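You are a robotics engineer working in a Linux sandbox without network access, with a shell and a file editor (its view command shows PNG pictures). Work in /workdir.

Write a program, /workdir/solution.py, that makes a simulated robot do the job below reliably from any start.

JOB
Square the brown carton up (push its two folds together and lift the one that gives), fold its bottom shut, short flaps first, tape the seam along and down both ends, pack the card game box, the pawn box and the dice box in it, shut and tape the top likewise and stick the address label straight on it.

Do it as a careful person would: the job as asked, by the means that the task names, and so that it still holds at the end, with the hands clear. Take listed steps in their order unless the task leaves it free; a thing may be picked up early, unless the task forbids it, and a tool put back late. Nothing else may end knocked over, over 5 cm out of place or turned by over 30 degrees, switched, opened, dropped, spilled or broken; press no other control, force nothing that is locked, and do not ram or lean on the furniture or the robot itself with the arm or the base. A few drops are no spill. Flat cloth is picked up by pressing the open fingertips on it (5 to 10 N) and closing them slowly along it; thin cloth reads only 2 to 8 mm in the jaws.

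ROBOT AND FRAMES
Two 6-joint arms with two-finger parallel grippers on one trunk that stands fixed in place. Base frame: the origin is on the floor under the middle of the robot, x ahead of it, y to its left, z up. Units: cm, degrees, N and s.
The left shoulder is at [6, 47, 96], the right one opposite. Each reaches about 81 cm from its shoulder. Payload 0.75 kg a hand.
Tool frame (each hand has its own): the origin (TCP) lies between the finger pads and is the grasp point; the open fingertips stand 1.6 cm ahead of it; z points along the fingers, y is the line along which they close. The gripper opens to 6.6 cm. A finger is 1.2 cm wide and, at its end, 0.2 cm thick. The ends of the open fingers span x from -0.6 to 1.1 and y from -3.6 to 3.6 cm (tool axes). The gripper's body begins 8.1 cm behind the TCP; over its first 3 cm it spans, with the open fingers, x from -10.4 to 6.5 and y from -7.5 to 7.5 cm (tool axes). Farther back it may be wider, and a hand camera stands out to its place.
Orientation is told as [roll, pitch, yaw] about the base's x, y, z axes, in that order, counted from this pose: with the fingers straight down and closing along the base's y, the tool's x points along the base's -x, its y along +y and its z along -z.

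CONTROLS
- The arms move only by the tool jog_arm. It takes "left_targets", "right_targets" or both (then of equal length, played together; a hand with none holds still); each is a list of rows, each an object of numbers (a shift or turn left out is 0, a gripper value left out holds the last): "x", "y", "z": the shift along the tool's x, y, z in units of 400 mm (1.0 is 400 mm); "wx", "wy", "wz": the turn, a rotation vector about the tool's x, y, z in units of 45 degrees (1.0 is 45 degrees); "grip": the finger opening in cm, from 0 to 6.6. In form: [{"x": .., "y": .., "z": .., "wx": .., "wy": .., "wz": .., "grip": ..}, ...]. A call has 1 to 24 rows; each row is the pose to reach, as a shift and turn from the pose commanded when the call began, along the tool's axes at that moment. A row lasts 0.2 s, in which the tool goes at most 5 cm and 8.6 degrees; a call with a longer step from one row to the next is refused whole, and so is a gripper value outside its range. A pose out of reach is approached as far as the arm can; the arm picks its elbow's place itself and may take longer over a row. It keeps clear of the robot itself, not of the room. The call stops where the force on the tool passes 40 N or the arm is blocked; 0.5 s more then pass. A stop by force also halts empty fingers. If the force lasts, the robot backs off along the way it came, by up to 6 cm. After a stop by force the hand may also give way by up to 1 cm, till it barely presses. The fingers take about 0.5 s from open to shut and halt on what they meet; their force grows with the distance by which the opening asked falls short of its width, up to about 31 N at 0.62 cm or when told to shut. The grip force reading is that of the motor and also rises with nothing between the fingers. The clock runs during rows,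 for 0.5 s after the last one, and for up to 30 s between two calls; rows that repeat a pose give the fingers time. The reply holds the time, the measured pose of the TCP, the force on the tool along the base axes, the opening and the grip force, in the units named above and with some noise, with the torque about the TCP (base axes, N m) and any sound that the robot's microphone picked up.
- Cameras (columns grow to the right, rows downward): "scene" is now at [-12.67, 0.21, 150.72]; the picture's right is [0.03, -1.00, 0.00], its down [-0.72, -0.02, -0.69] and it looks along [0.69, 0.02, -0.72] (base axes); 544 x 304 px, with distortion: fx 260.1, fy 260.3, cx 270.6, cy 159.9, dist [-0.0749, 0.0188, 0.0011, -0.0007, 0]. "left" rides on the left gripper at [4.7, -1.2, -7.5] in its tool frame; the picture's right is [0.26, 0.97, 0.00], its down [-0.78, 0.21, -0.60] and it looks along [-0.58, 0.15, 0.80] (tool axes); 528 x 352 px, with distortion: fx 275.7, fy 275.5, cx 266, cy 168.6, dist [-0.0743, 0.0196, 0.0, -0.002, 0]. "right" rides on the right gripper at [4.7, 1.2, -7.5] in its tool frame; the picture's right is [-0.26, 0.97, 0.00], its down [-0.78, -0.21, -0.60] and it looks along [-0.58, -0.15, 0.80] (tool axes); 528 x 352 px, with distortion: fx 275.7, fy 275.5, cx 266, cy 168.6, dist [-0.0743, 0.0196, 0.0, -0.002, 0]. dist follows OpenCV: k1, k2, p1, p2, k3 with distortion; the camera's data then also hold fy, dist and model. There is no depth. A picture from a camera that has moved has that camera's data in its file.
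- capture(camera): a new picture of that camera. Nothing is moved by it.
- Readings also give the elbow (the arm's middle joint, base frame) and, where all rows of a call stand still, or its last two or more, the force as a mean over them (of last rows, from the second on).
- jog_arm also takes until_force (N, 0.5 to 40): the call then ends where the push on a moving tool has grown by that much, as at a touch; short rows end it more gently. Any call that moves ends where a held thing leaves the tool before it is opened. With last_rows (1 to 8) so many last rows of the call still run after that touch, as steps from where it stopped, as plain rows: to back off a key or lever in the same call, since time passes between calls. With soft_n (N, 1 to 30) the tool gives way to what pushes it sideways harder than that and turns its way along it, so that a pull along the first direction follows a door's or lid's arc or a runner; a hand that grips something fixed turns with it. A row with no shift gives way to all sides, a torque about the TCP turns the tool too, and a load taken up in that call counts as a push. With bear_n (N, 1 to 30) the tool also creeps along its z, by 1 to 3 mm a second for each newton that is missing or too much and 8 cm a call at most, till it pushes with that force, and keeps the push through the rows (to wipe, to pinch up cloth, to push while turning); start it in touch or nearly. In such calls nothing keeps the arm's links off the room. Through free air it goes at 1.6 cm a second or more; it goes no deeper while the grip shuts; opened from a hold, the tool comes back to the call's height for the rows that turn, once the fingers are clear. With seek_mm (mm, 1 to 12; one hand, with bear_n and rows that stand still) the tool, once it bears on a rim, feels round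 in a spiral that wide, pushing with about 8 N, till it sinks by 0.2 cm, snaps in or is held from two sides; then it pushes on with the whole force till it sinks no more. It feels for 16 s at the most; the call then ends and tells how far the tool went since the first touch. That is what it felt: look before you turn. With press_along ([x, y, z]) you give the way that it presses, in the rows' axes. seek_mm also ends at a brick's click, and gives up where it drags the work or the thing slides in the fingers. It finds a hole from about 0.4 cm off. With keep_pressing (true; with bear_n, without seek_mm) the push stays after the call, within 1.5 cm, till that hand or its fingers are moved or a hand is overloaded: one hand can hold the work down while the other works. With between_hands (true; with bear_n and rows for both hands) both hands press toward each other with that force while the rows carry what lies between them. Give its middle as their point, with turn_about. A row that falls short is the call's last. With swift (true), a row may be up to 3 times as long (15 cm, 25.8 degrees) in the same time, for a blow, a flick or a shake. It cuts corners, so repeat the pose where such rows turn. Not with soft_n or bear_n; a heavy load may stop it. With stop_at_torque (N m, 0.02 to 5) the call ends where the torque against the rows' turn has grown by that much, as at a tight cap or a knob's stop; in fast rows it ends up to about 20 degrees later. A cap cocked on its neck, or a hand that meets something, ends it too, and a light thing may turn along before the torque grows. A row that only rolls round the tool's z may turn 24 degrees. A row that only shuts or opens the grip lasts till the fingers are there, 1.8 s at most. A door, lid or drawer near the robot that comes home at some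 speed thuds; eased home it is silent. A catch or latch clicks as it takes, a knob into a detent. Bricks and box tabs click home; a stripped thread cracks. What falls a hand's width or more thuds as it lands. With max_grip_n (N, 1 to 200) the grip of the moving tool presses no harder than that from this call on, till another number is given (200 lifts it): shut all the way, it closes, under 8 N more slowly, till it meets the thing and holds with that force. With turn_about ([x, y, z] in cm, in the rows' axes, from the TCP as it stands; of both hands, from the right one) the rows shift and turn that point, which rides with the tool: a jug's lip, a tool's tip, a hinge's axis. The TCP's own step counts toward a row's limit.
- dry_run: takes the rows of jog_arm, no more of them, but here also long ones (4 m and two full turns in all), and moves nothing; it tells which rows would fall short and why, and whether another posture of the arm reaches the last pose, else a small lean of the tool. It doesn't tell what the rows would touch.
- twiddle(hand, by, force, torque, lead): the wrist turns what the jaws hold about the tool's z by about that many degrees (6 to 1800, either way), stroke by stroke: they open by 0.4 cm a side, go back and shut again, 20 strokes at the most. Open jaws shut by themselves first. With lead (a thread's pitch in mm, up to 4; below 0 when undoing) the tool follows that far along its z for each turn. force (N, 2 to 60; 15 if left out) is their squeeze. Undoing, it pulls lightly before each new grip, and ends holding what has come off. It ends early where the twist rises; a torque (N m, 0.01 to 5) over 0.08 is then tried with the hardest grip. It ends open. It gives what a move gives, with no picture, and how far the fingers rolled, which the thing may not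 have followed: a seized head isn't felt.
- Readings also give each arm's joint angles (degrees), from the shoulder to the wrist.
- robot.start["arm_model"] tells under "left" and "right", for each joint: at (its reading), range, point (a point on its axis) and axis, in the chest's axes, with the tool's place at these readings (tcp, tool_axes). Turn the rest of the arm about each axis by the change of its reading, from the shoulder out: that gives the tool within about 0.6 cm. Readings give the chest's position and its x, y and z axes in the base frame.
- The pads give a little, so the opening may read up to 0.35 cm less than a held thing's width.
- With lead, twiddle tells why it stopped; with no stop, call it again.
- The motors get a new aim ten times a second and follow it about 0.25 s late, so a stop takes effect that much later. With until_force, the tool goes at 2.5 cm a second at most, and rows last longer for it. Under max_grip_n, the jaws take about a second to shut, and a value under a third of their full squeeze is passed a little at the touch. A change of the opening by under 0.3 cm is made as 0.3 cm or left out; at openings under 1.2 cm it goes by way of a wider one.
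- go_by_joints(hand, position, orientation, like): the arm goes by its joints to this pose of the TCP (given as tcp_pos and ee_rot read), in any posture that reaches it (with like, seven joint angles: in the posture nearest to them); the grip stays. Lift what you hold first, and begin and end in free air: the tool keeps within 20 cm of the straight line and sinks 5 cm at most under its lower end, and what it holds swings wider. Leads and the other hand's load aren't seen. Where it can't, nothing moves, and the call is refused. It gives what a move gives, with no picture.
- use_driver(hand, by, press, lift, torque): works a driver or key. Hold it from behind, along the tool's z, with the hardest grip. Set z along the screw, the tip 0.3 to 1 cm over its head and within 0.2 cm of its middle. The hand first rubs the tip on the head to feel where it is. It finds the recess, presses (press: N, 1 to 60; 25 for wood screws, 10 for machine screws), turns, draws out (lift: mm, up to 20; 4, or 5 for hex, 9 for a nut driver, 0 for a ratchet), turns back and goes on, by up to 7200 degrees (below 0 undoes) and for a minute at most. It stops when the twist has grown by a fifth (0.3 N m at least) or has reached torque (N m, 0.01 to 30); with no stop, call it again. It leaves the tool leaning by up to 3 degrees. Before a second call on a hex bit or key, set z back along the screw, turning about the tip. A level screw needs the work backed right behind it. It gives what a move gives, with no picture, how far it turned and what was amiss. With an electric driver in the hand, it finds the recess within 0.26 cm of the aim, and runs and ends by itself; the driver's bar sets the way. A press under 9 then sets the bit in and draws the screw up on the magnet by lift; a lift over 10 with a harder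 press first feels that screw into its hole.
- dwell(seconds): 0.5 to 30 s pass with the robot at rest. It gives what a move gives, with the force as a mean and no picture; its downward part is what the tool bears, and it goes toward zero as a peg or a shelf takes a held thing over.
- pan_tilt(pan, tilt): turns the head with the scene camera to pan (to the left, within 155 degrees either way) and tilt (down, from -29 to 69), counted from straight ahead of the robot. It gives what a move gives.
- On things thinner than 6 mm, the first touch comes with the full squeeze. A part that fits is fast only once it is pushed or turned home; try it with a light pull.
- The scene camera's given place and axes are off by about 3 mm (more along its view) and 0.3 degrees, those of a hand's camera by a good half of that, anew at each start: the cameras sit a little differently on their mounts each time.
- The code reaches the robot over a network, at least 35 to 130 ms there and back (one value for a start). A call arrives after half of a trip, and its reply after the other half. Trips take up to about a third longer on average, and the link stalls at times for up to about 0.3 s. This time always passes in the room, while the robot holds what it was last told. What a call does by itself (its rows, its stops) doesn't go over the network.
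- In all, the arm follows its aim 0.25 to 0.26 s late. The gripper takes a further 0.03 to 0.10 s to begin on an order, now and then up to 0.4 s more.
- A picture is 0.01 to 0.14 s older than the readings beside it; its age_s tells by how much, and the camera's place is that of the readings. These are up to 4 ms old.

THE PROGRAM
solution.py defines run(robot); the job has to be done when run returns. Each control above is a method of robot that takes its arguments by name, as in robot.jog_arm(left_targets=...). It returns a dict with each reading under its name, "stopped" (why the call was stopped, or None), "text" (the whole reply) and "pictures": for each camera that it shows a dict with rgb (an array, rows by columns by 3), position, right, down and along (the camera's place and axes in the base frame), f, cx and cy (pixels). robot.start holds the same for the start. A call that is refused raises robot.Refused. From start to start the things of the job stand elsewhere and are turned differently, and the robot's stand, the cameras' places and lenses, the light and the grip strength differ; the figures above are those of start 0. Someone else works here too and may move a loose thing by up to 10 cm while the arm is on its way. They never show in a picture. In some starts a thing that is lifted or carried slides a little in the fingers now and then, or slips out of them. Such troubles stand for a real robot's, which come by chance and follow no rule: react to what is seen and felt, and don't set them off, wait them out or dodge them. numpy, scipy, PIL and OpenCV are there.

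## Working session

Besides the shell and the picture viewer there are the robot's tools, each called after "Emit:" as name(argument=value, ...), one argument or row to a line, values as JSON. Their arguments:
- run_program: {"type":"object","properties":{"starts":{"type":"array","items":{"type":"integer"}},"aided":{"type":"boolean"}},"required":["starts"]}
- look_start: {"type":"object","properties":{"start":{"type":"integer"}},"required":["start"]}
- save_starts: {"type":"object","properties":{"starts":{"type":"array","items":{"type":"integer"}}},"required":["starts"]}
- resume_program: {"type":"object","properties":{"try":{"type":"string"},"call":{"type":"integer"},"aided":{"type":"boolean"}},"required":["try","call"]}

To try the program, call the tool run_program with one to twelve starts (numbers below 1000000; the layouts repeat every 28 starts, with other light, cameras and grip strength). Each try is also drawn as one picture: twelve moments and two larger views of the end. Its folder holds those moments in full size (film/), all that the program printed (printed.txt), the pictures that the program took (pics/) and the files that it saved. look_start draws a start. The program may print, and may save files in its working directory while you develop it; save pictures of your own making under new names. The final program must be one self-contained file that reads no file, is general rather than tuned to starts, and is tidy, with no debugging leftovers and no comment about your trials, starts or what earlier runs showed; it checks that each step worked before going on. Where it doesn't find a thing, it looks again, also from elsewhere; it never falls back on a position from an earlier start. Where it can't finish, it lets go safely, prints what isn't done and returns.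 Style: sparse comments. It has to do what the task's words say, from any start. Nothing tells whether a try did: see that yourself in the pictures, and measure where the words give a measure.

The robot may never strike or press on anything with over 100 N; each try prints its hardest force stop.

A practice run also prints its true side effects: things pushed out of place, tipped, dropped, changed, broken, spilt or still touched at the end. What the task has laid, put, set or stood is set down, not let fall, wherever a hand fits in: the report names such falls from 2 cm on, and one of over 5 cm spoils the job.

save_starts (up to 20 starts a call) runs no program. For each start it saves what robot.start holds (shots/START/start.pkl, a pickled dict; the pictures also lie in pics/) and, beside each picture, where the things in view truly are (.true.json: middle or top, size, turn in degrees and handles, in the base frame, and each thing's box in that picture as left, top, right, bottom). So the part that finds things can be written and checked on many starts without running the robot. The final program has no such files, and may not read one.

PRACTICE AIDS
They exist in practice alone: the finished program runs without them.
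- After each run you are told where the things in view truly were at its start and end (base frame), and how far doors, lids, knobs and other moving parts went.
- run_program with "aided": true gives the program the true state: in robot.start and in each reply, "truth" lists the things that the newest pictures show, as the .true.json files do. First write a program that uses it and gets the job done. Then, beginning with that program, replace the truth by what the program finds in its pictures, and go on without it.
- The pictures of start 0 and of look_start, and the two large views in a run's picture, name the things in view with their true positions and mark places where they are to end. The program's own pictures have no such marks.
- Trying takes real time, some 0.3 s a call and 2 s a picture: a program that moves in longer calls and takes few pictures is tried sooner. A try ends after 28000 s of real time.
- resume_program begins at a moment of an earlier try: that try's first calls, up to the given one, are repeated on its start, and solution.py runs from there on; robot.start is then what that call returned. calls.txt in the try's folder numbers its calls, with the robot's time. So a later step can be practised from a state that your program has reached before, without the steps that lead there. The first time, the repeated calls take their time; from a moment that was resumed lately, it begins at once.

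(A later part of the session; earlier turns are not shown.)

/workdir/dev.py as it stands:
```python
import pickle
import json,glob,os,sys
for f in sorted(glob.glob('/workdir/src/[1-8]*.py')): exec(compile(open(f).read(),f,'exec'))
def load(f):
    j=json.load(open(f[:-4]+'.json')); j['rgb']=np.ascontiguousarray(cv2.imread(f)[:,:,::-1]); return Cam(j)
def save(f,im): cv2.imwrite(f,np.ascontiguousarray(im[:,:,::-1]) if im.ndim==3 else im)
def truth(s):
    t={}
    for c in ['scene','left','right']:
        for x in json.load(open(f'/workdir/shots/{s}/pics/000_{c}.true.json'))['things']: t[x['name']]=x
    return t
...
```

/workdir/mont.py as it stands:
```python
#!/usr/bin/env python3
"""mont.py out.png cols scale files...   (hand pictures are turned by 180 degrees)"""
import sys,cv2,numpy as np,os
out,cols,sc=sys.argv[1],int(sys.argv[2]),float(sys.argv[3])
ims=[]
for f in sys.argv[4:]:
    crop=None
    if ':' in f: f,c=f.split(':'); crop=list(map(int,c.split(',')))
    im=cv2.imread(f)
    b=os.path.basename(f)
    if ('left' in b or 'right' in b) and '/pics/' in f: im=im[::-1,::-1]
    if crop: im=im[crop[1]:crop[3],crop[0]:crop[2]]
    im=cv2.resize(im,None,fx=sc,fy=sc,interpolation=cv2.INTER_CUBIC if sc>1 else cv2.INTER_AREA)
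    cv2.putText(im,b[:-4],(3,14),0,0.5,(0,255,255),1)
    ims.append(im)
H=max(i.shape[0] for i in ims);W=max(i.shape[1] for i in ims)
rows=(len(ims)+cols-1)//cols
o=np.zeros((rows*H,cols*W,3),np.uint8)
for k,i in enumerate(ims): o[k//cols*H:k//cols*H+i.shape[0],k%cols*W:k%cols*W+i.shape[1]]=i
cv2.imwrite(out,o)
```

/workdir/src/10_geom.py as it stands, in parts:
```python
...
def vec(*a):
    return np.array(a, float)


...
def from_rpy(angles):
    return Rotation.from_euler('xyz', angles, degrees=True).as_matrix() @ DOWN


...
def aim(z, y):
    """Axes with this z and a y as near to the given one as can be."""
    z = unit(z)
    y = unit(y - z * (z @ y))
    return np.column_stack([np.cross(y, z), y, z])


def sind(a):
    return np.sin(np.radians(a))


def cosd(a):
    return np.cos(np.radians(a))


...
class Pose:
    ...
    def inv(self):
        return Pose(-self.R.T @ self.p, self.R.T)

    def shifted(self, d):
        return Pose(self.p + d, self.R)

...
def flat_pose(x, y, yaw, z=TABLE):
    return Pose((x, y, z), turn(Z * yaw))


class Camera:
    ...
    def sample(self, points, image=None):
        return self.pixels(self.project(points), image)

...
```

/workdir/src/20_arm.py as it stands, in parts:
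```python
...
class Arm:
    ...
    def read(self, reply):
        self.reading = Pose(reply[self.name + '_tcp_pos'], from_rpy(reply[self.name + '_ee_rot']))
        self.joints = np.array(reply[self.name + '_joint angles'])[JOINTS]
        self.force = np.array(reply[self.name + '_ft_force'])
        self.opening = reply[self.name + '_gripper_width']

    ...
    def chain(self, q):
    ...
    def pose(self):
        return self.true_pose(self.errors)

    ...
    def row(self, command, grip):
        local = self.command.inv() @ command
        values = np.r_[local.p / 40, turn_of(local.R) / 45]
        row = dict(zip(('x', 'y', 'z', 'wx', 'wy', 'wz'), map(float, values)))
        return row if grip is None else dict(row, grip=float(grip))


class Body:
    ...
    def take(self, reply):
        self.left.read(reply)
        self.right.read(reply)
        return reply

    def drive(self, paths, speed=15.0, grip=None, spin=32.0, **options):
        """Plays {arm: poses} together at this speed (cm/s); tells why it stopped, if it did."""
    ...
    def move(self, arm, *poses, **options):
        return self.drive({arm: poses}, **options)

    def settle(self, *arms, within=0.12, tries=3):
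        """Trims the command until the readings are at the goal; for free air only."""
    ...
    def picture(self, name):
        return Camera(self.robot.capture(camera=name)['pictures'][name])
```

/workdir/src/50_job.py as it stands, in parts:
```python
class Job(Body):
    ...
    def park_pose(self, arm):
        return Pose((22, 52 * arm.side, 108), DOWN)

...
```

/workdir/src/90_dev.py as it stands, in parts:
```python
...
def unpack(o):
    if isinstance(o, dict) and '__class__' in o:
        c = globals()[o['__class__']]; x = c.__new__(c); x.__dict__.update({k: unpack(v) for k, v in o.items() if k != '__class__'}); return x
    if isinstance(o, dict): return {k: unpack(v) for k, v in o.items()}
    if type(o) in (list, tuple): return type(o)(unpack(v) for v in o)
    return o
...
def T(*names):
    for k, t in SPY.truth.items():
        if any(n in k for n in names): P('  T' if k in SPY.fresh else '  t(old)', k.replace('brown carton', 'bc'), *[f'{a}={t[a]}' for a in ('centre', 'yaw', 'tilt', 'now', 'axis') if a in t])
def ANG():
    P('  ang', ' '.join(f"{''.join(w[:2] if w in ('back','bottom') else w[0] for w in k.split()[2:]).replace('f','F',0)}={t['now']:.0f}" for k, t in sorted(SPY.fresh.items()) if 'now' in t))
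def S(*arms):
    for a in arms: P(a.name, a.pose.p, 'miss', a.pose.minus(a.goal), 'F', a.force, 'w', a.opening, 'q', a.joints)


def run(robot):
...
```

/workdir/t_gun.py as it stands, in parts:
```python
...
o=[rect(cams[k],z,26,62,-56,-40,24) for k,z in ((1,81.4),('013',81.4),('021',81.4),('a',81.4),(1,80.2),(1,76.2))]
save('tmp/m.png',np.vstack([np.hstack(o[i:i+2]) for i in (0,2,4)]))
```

```bash
cd /workdir; cat >> dev.py <<'E'
exec(open('/workdir/src/90_dev.py').read().split('def run(robot)')[0])
def last(): return sorted(glob.glob('/workdir/runs/*'))[-1]
E
cat $(ls -d runs/* | tail -1)/log.txt; python3 - <<'E'
from dev import *
o=[]
for k,(c,p) in enumerate(pickle.load(open(last()+'/g.pkl','rb'))):
    c,p=unpack(c),unpack(p); S=22
    if k==3: break
    a,z=np.meshgrid(np.arange(-13,13,1/S),np.arange(-24,4,1/S))
    P3=np.stack([a,0*a,z] if k==0 else [0*a,a,z],-1)
    im=np.nan_to_num(c.sample(p@P3)); im=(255*(im/255)**.5).astype(np.uint8)
    for v in range(-12,13,2): cv2.line(im,(int((v+13)*S),0),(int((v+13)*S),2000),(0,255,0) if v==0 else (0,110,0)); cv2.putText(im,str(v),(int((v+13)*S),12),0,.4,(255,255,0))
    for v in range(-24,4,2): cv2.line(im,(0,int((v+24)*S)),(2000,int((v+24)*S)),(0,255,0) if v==0 else (0,110,0)); cv2.putText(im,str(v),(0,int((v+24)*S)),0,.4,(255,255,0))
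    o.append(im); print((p.inv()@c.pose.p).round(1))
save('tmp/m.png',np.hstack(o))
E
```

```text
[30] real time 26.15
[ 2.8 32.5 -3.2]
[-32.4   2.9  -3.4]
[-32.4   2.7  -3.4]
```

View /workdir/tmp/m.png

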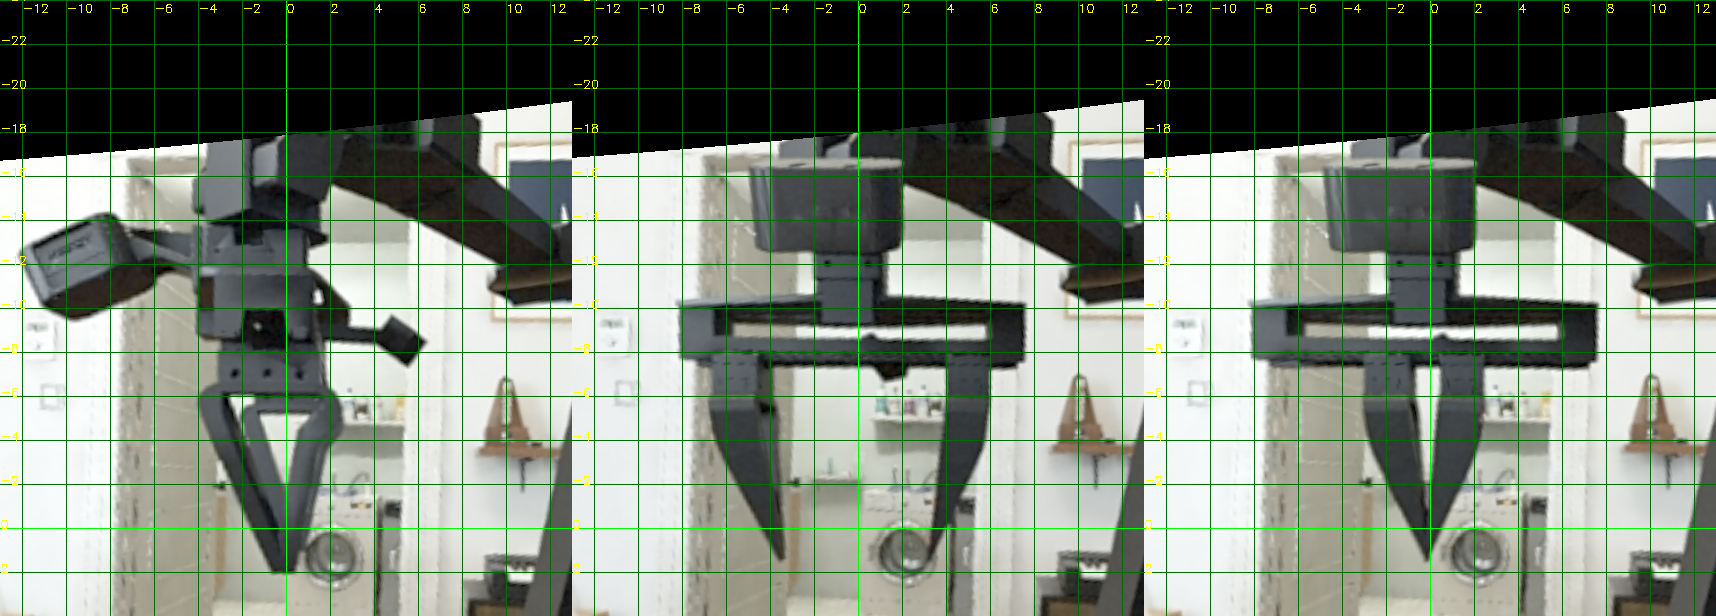

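```bash
cd /workdir
cat > exp/a.py <<'E'
def tip(p, R, at=(0, 0, 1.6)):
    return Pose(np.array(p) - R @ np.array(at, float), R)
def experiment(j):
    L, R = j.left, j.right
    j.drive({L: [j.park_pose(L).shifted(vec(10, -15, 0))], R: [j.park_pose(R).shifted(vec(10, 10, 0))]})
    j.picture('scene')
    C = flat_pose(46.4 + .39, -9.3 + .15, j.board.yaw)
    RL = aim(vec(0, -sind(40), -cosd(40)), X)
    low = (0, -3.3, 1.6)
    def fork(th, tilt, deep, dz=0):
        return C @ tip((-1.5, -11 - 16 * cosd(th) + deep, 0.15 + 16 * (sind(th) - sind(2)) + dz), from_rpy((tilt, 0, 0)), low)
    stop = C @ tip((-1.5, 11.3, 0.6), RL)
    j.drive({L: [stop.shifted(vec(0, 1, 8))], R: [fork(2, 20, -1.2, 8)]}, grip={L: 2.0, R: 6.6})
    j.drive({L: [stop.shifted(vec(0, 1, 1))], R: [fork(2, 20, -1.2, 1)]}, speed=8); j.settle(L, R); S(L, R)
    j.picture('left'); j.picture('right')
    j.drive({L: [stop.shifted(vec(0, 1, 0)), stop], R: [fork(2, 20, -1.2), fork(2, 20, 0)]}, speed=3); S(L, R); ANG()
    j.move(R, fork(2, 20, 0.8), speed=3); S(L, R); ANG(); j.picture('right')
    for th, tilt, deep in ((6, 23, 0.9), (12, 28, 1.0), (20, 35, 1.2), (35, 45, 1.5), (50, 45, 2), (70, 45, 2), (88, 45, 0.5)):
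        j.move(R, fork(th, tilt, deep, -th / 20), speed=5); S(L, R); ANG(); T('wall')
        if th in (12, 35, 88): j.picture('right'); j.picture('scene')
    j.move(R, R.goal.shifted(vec(0, -4, 6)), R.goal.shifted(vec(0, -14, 8)), speed=5); ANG()
    j.robot.dwell(seconds=2); ANG(); j.picture('scene')
E
./mk exp/a.py 007_start0 14
```

```text
(no output)
```

Emit:
resume_program(
  try="runs/007_start0",
  call=14,
  aided=true,
)

```text
start 0: the program ran to its end; ended at 50 s after 28 calls; force stops 0; side effects: none; picture: runs/009_start0/film.png
truly, at the start (base frame, cm): card game box middle [38.0, 9.3, 77.0], turned -94.0 degrees; brown carton inside top [42.0, -8.8, 84.2], turned -97.0 degrees; pawn box middle [53.7, 5.5, 77.4], turned -16.0 degrees; dice box middle [33.9, 17.3, 76.9], turned -115.0 degrees; address label middle [60.5, 16.8, 83.4], turned -97.0 degrees; brown carton front bottom flap middle [37.4, -8.3, 76.1], turned to 0.0 degrees (shut 90.0, open 0.0); brown carton left bottom flap middle [38.1, -5.3, 76.7], turned to 0.0 degrees (shut 90.0, open 0.0); brown carton back bottom flap middle [35.6, -24.2, 77.0], turned to 0.0 degrees (shut 90.0, open 0.0); brown carton left wall middle [46.8, -6.3, 76.7], turned to 2.0 degrees (shut 90.0, open 0.0); brown carton back wall middle [44.6, -25.2, 77.0], turned to 178.0 degrees (shut 90.0, open 0.0); packing board middle [47.5, -17.5, 75.4], turned -97.0 degrees; label feeder middle [63.1, 16.5, 79.6], turned -97.0 degrees; brown carton left top flap middle [55.5, -7.3, 76.7], turned to 0.0 degrees (shut 90.0, open 0.0); brown carton front top flap middle [55.5, -10.4, 76.1], turned to 0.0 degrees (shut 90.0, open 0.0); brown carton back top flap middle [53.7, -26.2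, 77.0], turned to 0.0 degrees (shut 90.0, open 0.0)
truly, at the end (base frame, cm): brown carton middle [46.9, -8.0, 76.1], turned -97.0 degrees; card game box middle [38.0, 9.3, 77.0], turned -94.0 degrees; brown carton inside top [42.5, -7.4, 84.2], turned -97.0 degrees; pawn box middle [53.8, 5.8, 77.4], turned -14.0 degrees; dice box middle [33.9, 17.3, 76.9], turned -115.0 degrees; address label middle [60.5, 16.8, 83.4], turned -97.0 degrees; brown carton left wall middle [47.3, -5.0, 76.7], turned to 2.0 degrees (shut 90.0, open 0.0); brown carton left bottom flap middle [38.6, -4.0, 76.7], turned to 0.0 degrees (shut 90.0, open 0.0); brown carton left top flap middle [56.0, -6.0, 76.7], turned to 0.0 degrees (shut 90.0, open 0.0); brown carton front bottom flap middle [37.9, -6.9, 76.1], turned to 0.0 degrees (shut 90.0, open 0.0); brown carton front top flap middle [56.0, -9.0, 76.1], turned to 0.0 degrees (shut 90.0, open 0.0); packing board middle [47.5, -17.5, 75.4], turned -97.0 degrees; label feeder middle [63.1, 16.5, 79.6], turned -97.0 degrees; brown carton right wall middle [44.7, -26.9, 76.4], turned to 2.0 degrees (shut 90.0, open 0.0); brown carton back wall middle [45.1, -23.8, 77.0], turned to 178.0 degrees (shut 90.0, open 0.0); brown carton right bottom flap middle [36.1, -25.8, 76.4], turned to -0.0 degrees (shut 90.0, open 0.0)
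truly, parts that move: brown carton front bottom flap turns from 90 (shut) to 0 (open) degrees: 0 at the start, 0 to 0 on the way, 0 at the end; brown carton left bottom flap turns from 90 (shut) to 0 (open) degrees: 0 at the start, 0 to 0 on the way, 0 at the end; brown carton back bottom flap turns from 90 (shut) to 0 (open) degrees: 0 at the start, 0 to 0 on the way, 0 at the end; brown carton left wall turns from 90 (shut) to 0 (open) degrees: 2 at the start, 2 to 2 on the way, 2 at the end; brown carton back wall turns from 90 (shut) to 0 (open) degrees: 178 at the start, 178 to 178 on the way, 178 at the end; brown carton left top flap turns from 90 (shut) to 0 (open) degrees: 0 at the start, 0 to 0 on the way, 0 at the end; brown carton front top flap turns from 90 (shut) to 0 (open) degrees: 0 at the start, 0 to 0 on the way, 0 at the end; brown carton back top flap turns from 90 (shut) to 0 (open) degrees: 0 at the start, 0 to 0 on the way, 0 at the end
```

```bash
cd /workdir; cat > see <<'E'
#!/bin/bash
# see [cols scale]: montage of the last run's pictures
cd /workdir; D=$(ls -d runs/* | tail -1); python3 mont.py tmp/m.png ${1:-3} ${2:-1} $(ls $D/pics/*.png | grep -v '/000_' | tail -${3:-12})
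E
cat > lg <<'E'
#!/bin/bash
cd /workdir; D=$(ls -d runs/* | tail -1); echo $D; cat $D/log.txt
E
chmod +x see lg; ./lg | grep -v " T \|t(old"; ./see 3 1 10
```

```text
runs/009_start0
[21] left [46.59  4.26 78.19] miss [ 0.21  0.2  -0.15 -0.09 -0.01 -0.53] F [-0.2 -0.8 -0.9] w 2.04 q [ 37.3  50.7  73.7  46.7  46.3 -93. ]
[21] right [ 42.18 -34.57  79.35] miss [-0.28  0.45 -0.14 -0.25 -0.11 -0.33] F [ 0.5  0.  -3.3] w 6.59 q [  9.   22.6 118.1  31.3  39.9 -11.3]
[24] left [47.34  3.12 78.57] miss [-0.36 -0.93  0.28  0.65 -0.15  0.84] F [-5.8  4.1  1.9] w 2.04 q [ 37.9  52.   70.4  45.8  46.2 -91.4]
[24] right [ 43.23 -32.99  79.5 ] miss [ 0.21 -1.39  0.05  0.67  0.27  0.81] F [-3.8 -1.8  1.6] w 6.59 q [ 11.1  23.4 116.4  32.3  38.6 -10.5]
[24]   ang babof=0 batf=0 baw=178 fbof=0 lbof=0 ltf=0 lw=2 rbof=-0 rtf=-0
[25] left [47.35  3.12 78.57] miss [-0.37 -0.93  0.17  0.66 -0.14  0.85] F [-7.   4.4  2. ] w 2.04 q [ 37.9  52.   70.3  45.8  46.2 -91.4]
[25] right [ 43.37 -32.14  79.52] miss [ 0.36 -1.2  -0.15  0.72  0.33  0.84] F [-3.1 -2.2  1.3] w 6.59 q [ 12.3  23.8 115.6  32.3  38.6  -9. ]
[25]   ang babof=0 batf=0 baw=178 fbof=0 lbof=0 ltf=0 lw=2 rbof=-0 rtf=-0
[27] left [47.35  3.12 78.57] miss [-0.37 -0.93  0.17  0.66 -0.14  0.85] F [-5.4  4.6  1.6] w 2.04 q [ 37.9  52.   70.3  45.8  46.2 -91.4]
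[27] right [ 43.2  -32.21  80.43] miss [ 0.1  -0.73  0.54  0.55  0.23  0.81] F [ 3.8  0.8 -3.1] w 6.59 q [ 10.8  22.7 116.   35.9  40.7 -13.5]
[27]   ang babof=0 batf=0 baw=178 fbof=0 lbof=0 ltf=0 lw=2
[28] left [47.35  3.12 78.57] miss [-0.37 -0.93  0.17  0.66 -0.14  0.85] F [-6.   4.   1.7] w 2.04 q [ 37.9  52.   70.3  45.8  46.2 -91.4]
[28] right [ 42.86 -32.1   81.83] miss [ 0.05 -0.78  0.74  0.2   0.22  0.65] F [ 4.   1.6 -2.7] w 6.59 q [  8.7  20.9 117.5  42.6  43.2 -20.5]
[28]   ang babof=0 batf=0 baw=178 fbof=0 lbof=0 ltf=0 lw=2
[31] left [47.35  3.12 78.57] miss [-0.37 -0.93  0.17  0.66 -0.14  0.85] F [-4.9  3.9  2. ] w 2.04 q [ 37.9  52.   70.3  45.8  46.2 -91.4]
[31] right [ 42.8  -31.68  83.8 ] miss [ 0.08 -0.92  0.7   0.09  0.2   0.63] F [ 3.9  1.2 -3. ] w 6.59 q [  6.2  19.2 118.6  51.   47.4 -28.5]
[31]   ang babof=0 batf=0 baw=178 fbof=0 lbof=0 ltf=0 lw=2 rbof=-0 rtf=-0
[32] left [47.35  3.12 78.57] miss [-0.37 -0.93  0.17  0.66 -0.14  0.85] F [-5.7  3.8  1.6] w 2.04 q [ 37.9  52.   70.3  45.8  46.2 -91.4]
[32] right [ 42.82 -30.11  87.15] miss [-0.01 -0.75  1.04 -0.07  0.14  0.77] F [ 3.2  0.7 -3.3] w 6.59 q [  4.5  17.3 118.6  60.1  54.5 -34.6]
[32]   ang babof=0 batf=0 baw=178 fbof=0 lbof=0 ltf=0 lw=2 rbof=-0 rtf=-0
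[35] left [47.35  3.12 78.57] miss [-0.37 -0.93  0.17  0.66 -0.14  0.85] F [-5.9  3.7  1.9] w 2.04 q [ 37.9  52.   70.3  45.8  46.2 -91.4]
[35] right [ 43.53 -26.77  89.58] miss [-0.26 -0.98  0.48  0.26  0.18  0.87] F [ 1.6 -0.5 -2.8] w 6.59 q [  9.8  15.3 115.4  58.9  53.3 -26.5]
[35]   ang babof=0 batf=0 baw=178 fbof=0 ftf=0 lbof=0 ltf=0 lw=2 rbof=-0
[36] left [47.35  3.12 78.57] miss [-0.37 -0.93  0.17  0.66 -0.14  0.85] F [-6.2  3.7  1.7] w 2.04 q [ 37.9  52.   70.3  45.8  46.2 -91.4]
[36] right [ 43.99 -21.85  91.69] miss [-0.09 -1.33  0.35  0.18  0.31  1.2 ] F [-2.3 -1.1 -1.8] w 6.59 q [ 17.   15.2 110.8  58.   50.7 -17.7]
[36]   ang babof=0 batf=0 baw=178 fbof=0 ftf=0 lbof=0 ltf=0 lw=2 rbof=-0
[37] left [47.35  3.12 78.57] miss [-0.37 -0.93  0.17  0.66 -0.14  0.85] F [-4.6  4.1  1.8] w 2.04 q [ 37.9  52.   70.3  45.8  46.2 -91.4]
[37] right [ 44.28 -18.41  91.58] miss [ 0.01 -1.14  0.44  0.09  0.37  1.03] F [-3.7 -2.1  0.3] w 6.59 q [ 21.6  17.5 107.3  58.1  48.3 -13.8]
[37]   ang babof=0 batf=0 baw=178 fbof=0 ftf=0 lbof=0 ltf=0 lw=2 rbof=-0
[40]   ang babof=0 baw=178 fbof=0 ftf=0 lbof=0 ltf=0 lw=2
[41]   ang babof=0 baw=178 fbof=0 ftf=0 lbof=0 ltf=0 lw=2
[42] real time 35.87
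```

View /workdir/tmp/m.png

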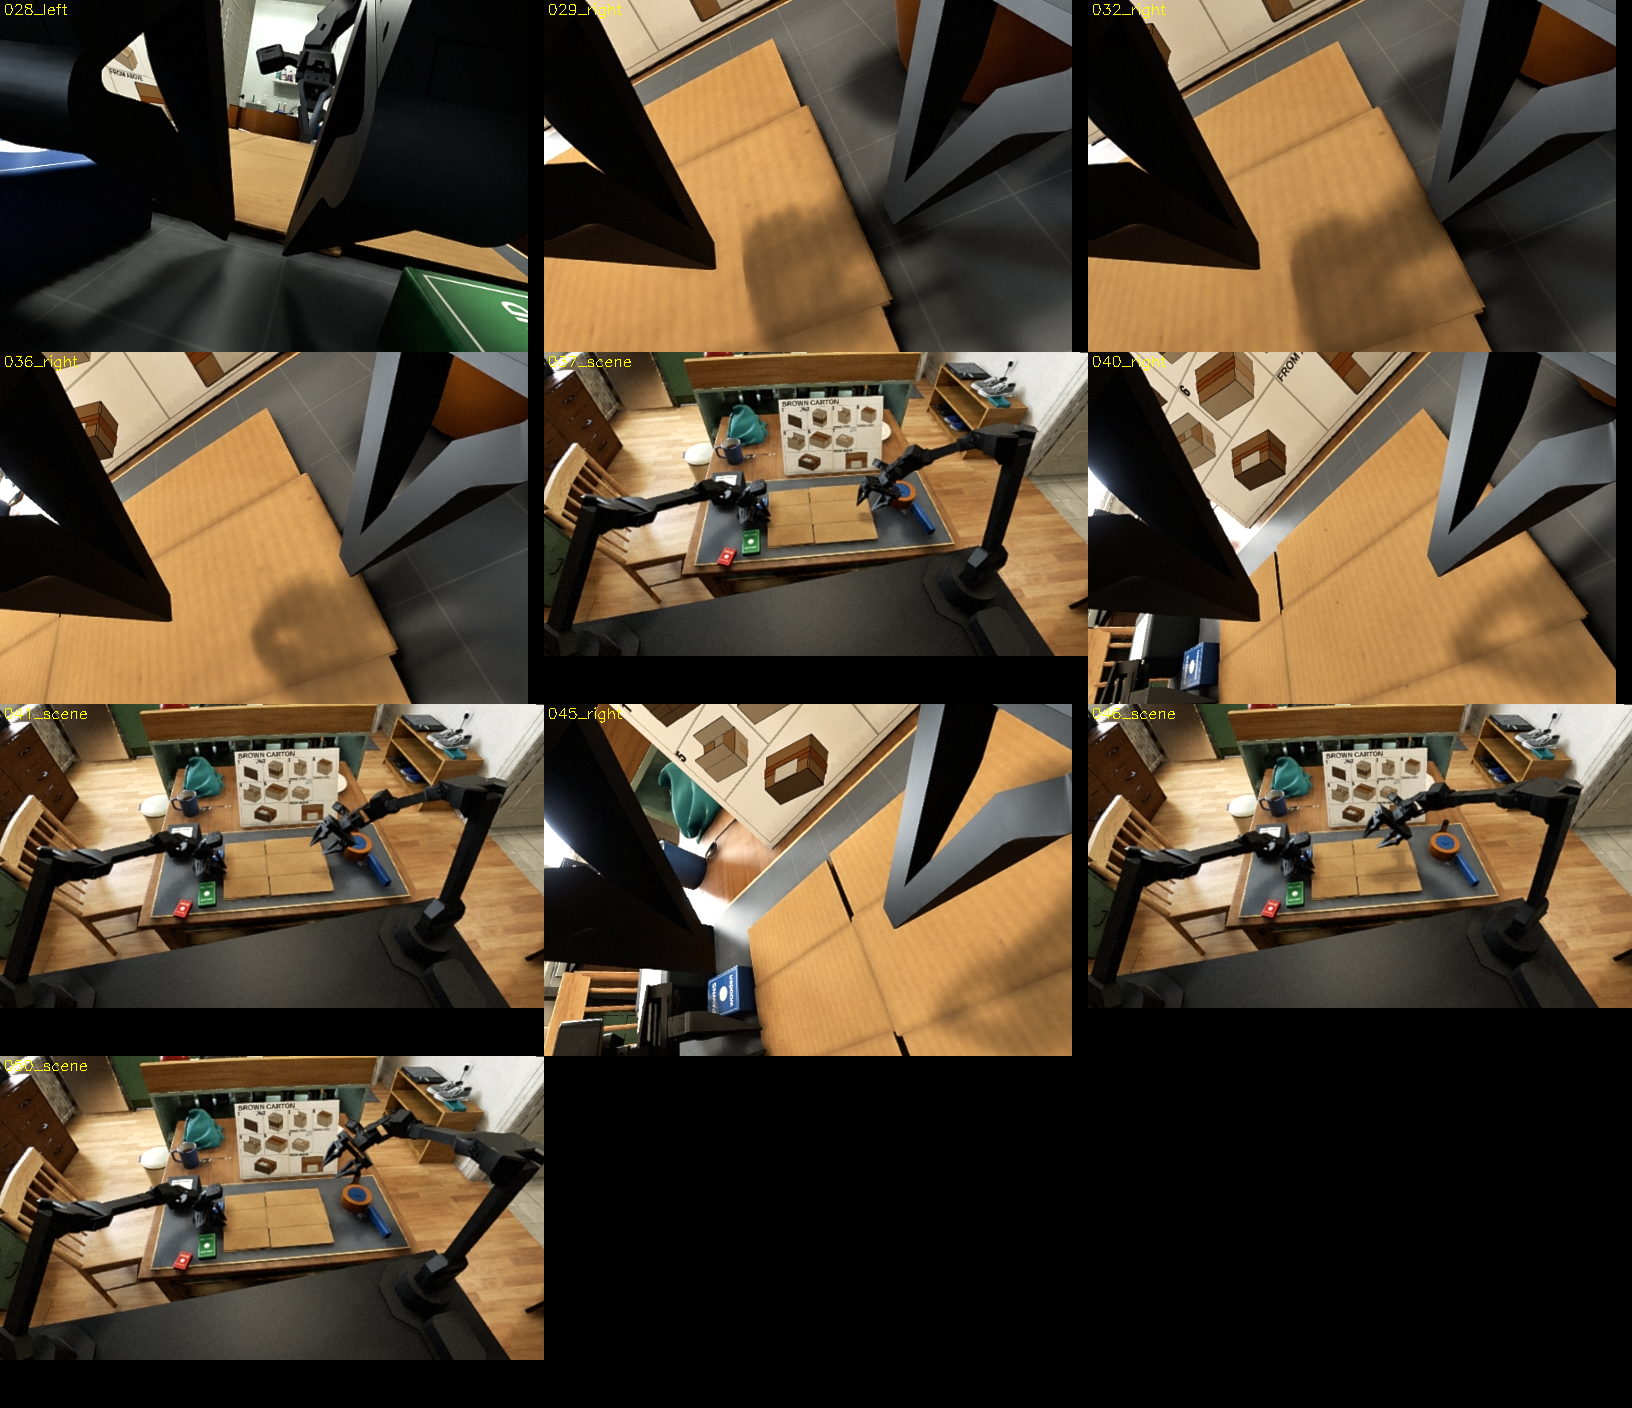

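```bash
cd /workdir; cat > exp/id.py <<'E'
def experiment(j):
    L, R = j.left, j.right; rng = np.random.default_rng(1); out = []
    sets = [((30, 40, 105), (0, 0, 0), (28, -45, 100), (0, 0, 0)), ((45, 5, 92), (-40, 0, 0), (48, -28, 90), (10, 0, 0)), ((42, 0, 105), (-70, 0, 0), (35, -25, 100), (80, -20, 0))]
    for pl, rl, pr, rr in sets:
        j.drive({L: [Pose(pl, from_rpy(rl))], R: [Pose(pr, from_rpy(rr))]})
        base = {a: a.goal_joints - a.errors[:6] for a in (L, R)}
        seq = [0, .3, .6, .9, 1.2, 1.5, 2, 1.7, 1.4, 1.1, .8, .5, 0, -.5, -1.5, 1.5, 0, -1.5, -1, -.5, 0, 0, 0]
        for k, d in enumerate(seq):
            rows = {}; cm = {}
            for a in (L, R):
                q = base[a] + d * vec(1, -1, -1, 1, 1, 1); cm[a] = (a.chain(q)[0], q)
                rows[a.name + '_targets'] = [a.row(cm[a][0], None)] * (8 if k == len(seq) - 1 else 1)
            j.take(j.robot.jog_arm(**rows))
            for a in (L, R):
                a.command = cm[a][0]; out.append((a.name, cm[a][1], a.joints, a.force))
    pickle.dump(out, open('id.pkl', 'wb'))
E
./mk exp/id.py 007_start0 14
```

```text
(no output)
```

Emit:
resume_program(
  try="runs/007_start0",
  call=14,
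  aided=true,
)

```text
start 0: the program ran to its end; ended at 57 s after 41 calls; force stops 0; side effects: none; picture: runs/010_start0/film.png
truly, at the start (base frame, cm): card game box middle [38.0, 9.3, 77.0], turned -94.0 degrees; brown carton inside top [42.0, -8.8, 84.2], turned -97.0 degrees; pawn box middle [53.7, 5.5, 77.4], turned -16.0 degrees; dice box middle [33.9, 17.3, 76.9], turned -115.0 degrees; address label middle [60.5, 16.8, 83.4], turned -97.0 degrees; brown carton front bottom flap middle [37.4, -8.3, 76.1], turned to 0.0 degrees (shut 90.0, open 0.0); brown carton left bottom flap middle [38.1, -5.3, 76.7], turned to 0.0 degrees (shut 90.0, open 0.0); brown carton back bottom flap middle [35.6, -24.2, 77.0], turned to 0.0 degrees (shut 90.0, open 0.0); brown carton left wall middle [46.8, -6.3, 76.7], turned to 2.0 degrees (shut 90.0, open 0.0); brown carton back wall middle [44.6, -25.2, 77.0], turned to 178.0 degrees (shut 90.0, open 0.0); packing board middle [47.5, -17.5, 75.4], turned -97.0 degrees; label feeder middle [63.1, 16.5, 79.6], turned -97.0 degrees; brown carton left top flap middle [55.5, -7.3, 76.7], turned to 0.0 degrees (shut 90.0, open 0.0); brown carton front top flap middle [55.5, -10.4, 76.1], turned to 0.0 degrees (shut 90.0, open 0.0); brown carton back top flap middle [53.7, -26.2, 77.0], turned to 0.0 degrees (shut 90.0, open 0.0)
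truly, at the end (base frame, cm): brown carton middle [46.4, -9.3, 76.1], turned -97.0 degrees; card game box middle [38.0, 9.3, 77.0], turned -94.0 degrees; brown carton inside top [42.0, -8.8, 84.2], turned -97.0 degrees; pawn box middle [53.7, 5.5, 77.4], turned -16.0 degrees; dice box middle [33.9, 17.3, 76.9], turned -115.0 degrees; address label middle [60.5, 16.8, 83.4], turned -97.0 degrees; brown carton back wall middle [44.6, -25.2, 77.0], turned to 178.0 degrees (shut 90.0, open 0.0); brown carton back top flap middle [53.7, -26.2, 77.0], turned to 0.0 degrees (shut 90.0, open 0.0); brown carton back bottom flap middle [35.6, -24.2, 77.0], turned to 0.0 degrees (shut 90.0, open 0.0); packing board middle [47.5, -17.5, 75.4], turned -97.0 degrees; brown carton left wall middle [46.8, -6.3, 76.7], turned to 2.0 degrees (shut 90.0, open 0.0); brown carton left bottom flap middle [38.1, -5.3, 76.7], turned to 0.0 degrees (shut 90.0, open 0.0); blue tape gun middle [43.3, -48.8, 78.8], turned 3.0 degrees; brown carton left top flap middle [55.5, -7.3, 76.7], turned to 0.0 degrees (shut 90.0, open 0.0); brown carton front bottom flap middle [37.4, -8.3, 76.1], turned to 0.0 degrees (shut 90.0, open 0.0); label feeder middle [63.1, 16.5, 79.6], turned -97.0 degrees
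truly, parts that move: brown carton front bottom flap turns from 90 (shut) to 0 (open) degrees: 0 at the start, 0 to 0 on the way, 0 at the end; brown carton left bottom flap turns from 90 (shut) to 0 (open) degrees: 0 at the start, 0 to 0 on the way, 0 at the end; brown carton back bottom flap turns from 90 (shut) to 0 (open) degrees: 0 at the start, 0 to 0 on the way, 0 at the end; brown carton left wall turns from 90 (shut) to 0 (open) degrees: 2 at the start, 2 to 2 on the way, 2 at the end; brown carton back wall turns from 90 (shut) to 0 (open) degrees: 178 at the start, 178 to 178 on the way, 178 at the end; brown carton left top flap turns from 90 (shut) to 0 (open) degrees: 0 at the start, 0 to 0 on the way, 0 at the end; brown carton front top flap turns from 90 (shut) to 0 (open) degrees: 0 at the start, 0 to 0 on the way, 0 at the end; brown carton back top flap turns from 90 (shut) to 0 (open) degrees: 0 at the start, 0 to 0 on the way, 0 at the end
```

```bash
cd /workdir; ./lg; python3 - <<'E'
from dev import *
d=pickle.load(open(last()+'/id.pkl','rb'))
W=280;H=150
im=np.full((6*H,6*W,3),255,np.uint8)
for hi,h in enumerate(('left','right')):
    D=[x for x in d if x[0]==h]; n=len(D)//3
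    for s in range(3):
        c=np.array([x[1] for x in D[s*n:s*n+n]]); q=np.array([x[2] for x in D[s*n:s*n+n]]); print(h,c[0])
        for jn in range(6):
            o=np.array([jn*W+10,(hi*3+s)*H+H//2])
            cv2.line(im,tuple(o),tuple(o+[W-20,0]),(200,200,200))
            for v in (-1,1): cv2.line(im,tuple(o+[0,v*30]),tuple(o+[W-20,v*30]),(230,230,230))
            for arr,col in ((c,(0,0,255)),(q,(255,0,0))):
                p=(o+np.c_[np.arange(n)*11,-(arr[:,jn]-c[0,jn])*30]).astype(np.int32); cv2.polylines(im,[p],False,col,1,cv2.LINE_AA)
save('tmp/m.png',im)
E
```

```text
runs/010_start0
[54] Traceback (most recent call last):
  File "solution.py", line 554, in run
    experiment(job)
    ~~~~~~~~~~^^^^^
  File "solution.py", line 574, in experiment
    j.take(j.robot.jog_arm(**rows))
           ~~~~~~~~~~~~~~~^^^^^^^^
  File "solution.py", line 504, in call
    s.snap(); r = getattr(s.r, name)(**kw); s.n += 1; s.note(r)
                  ~~~~~~~~~~~~~~~~~~^^^^^^
           ~~~~~~~~~~~~^^
Refused: row 1 steps farther than a row can; nothing moved

[54] real time 38.95Traceback (most recent call last):
  File "<stdin>", line 2, in <module>
FileNotFoundError: [Errno 2] No such file or directory: '/workdir/runs/010_start0/id.pkl'
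```

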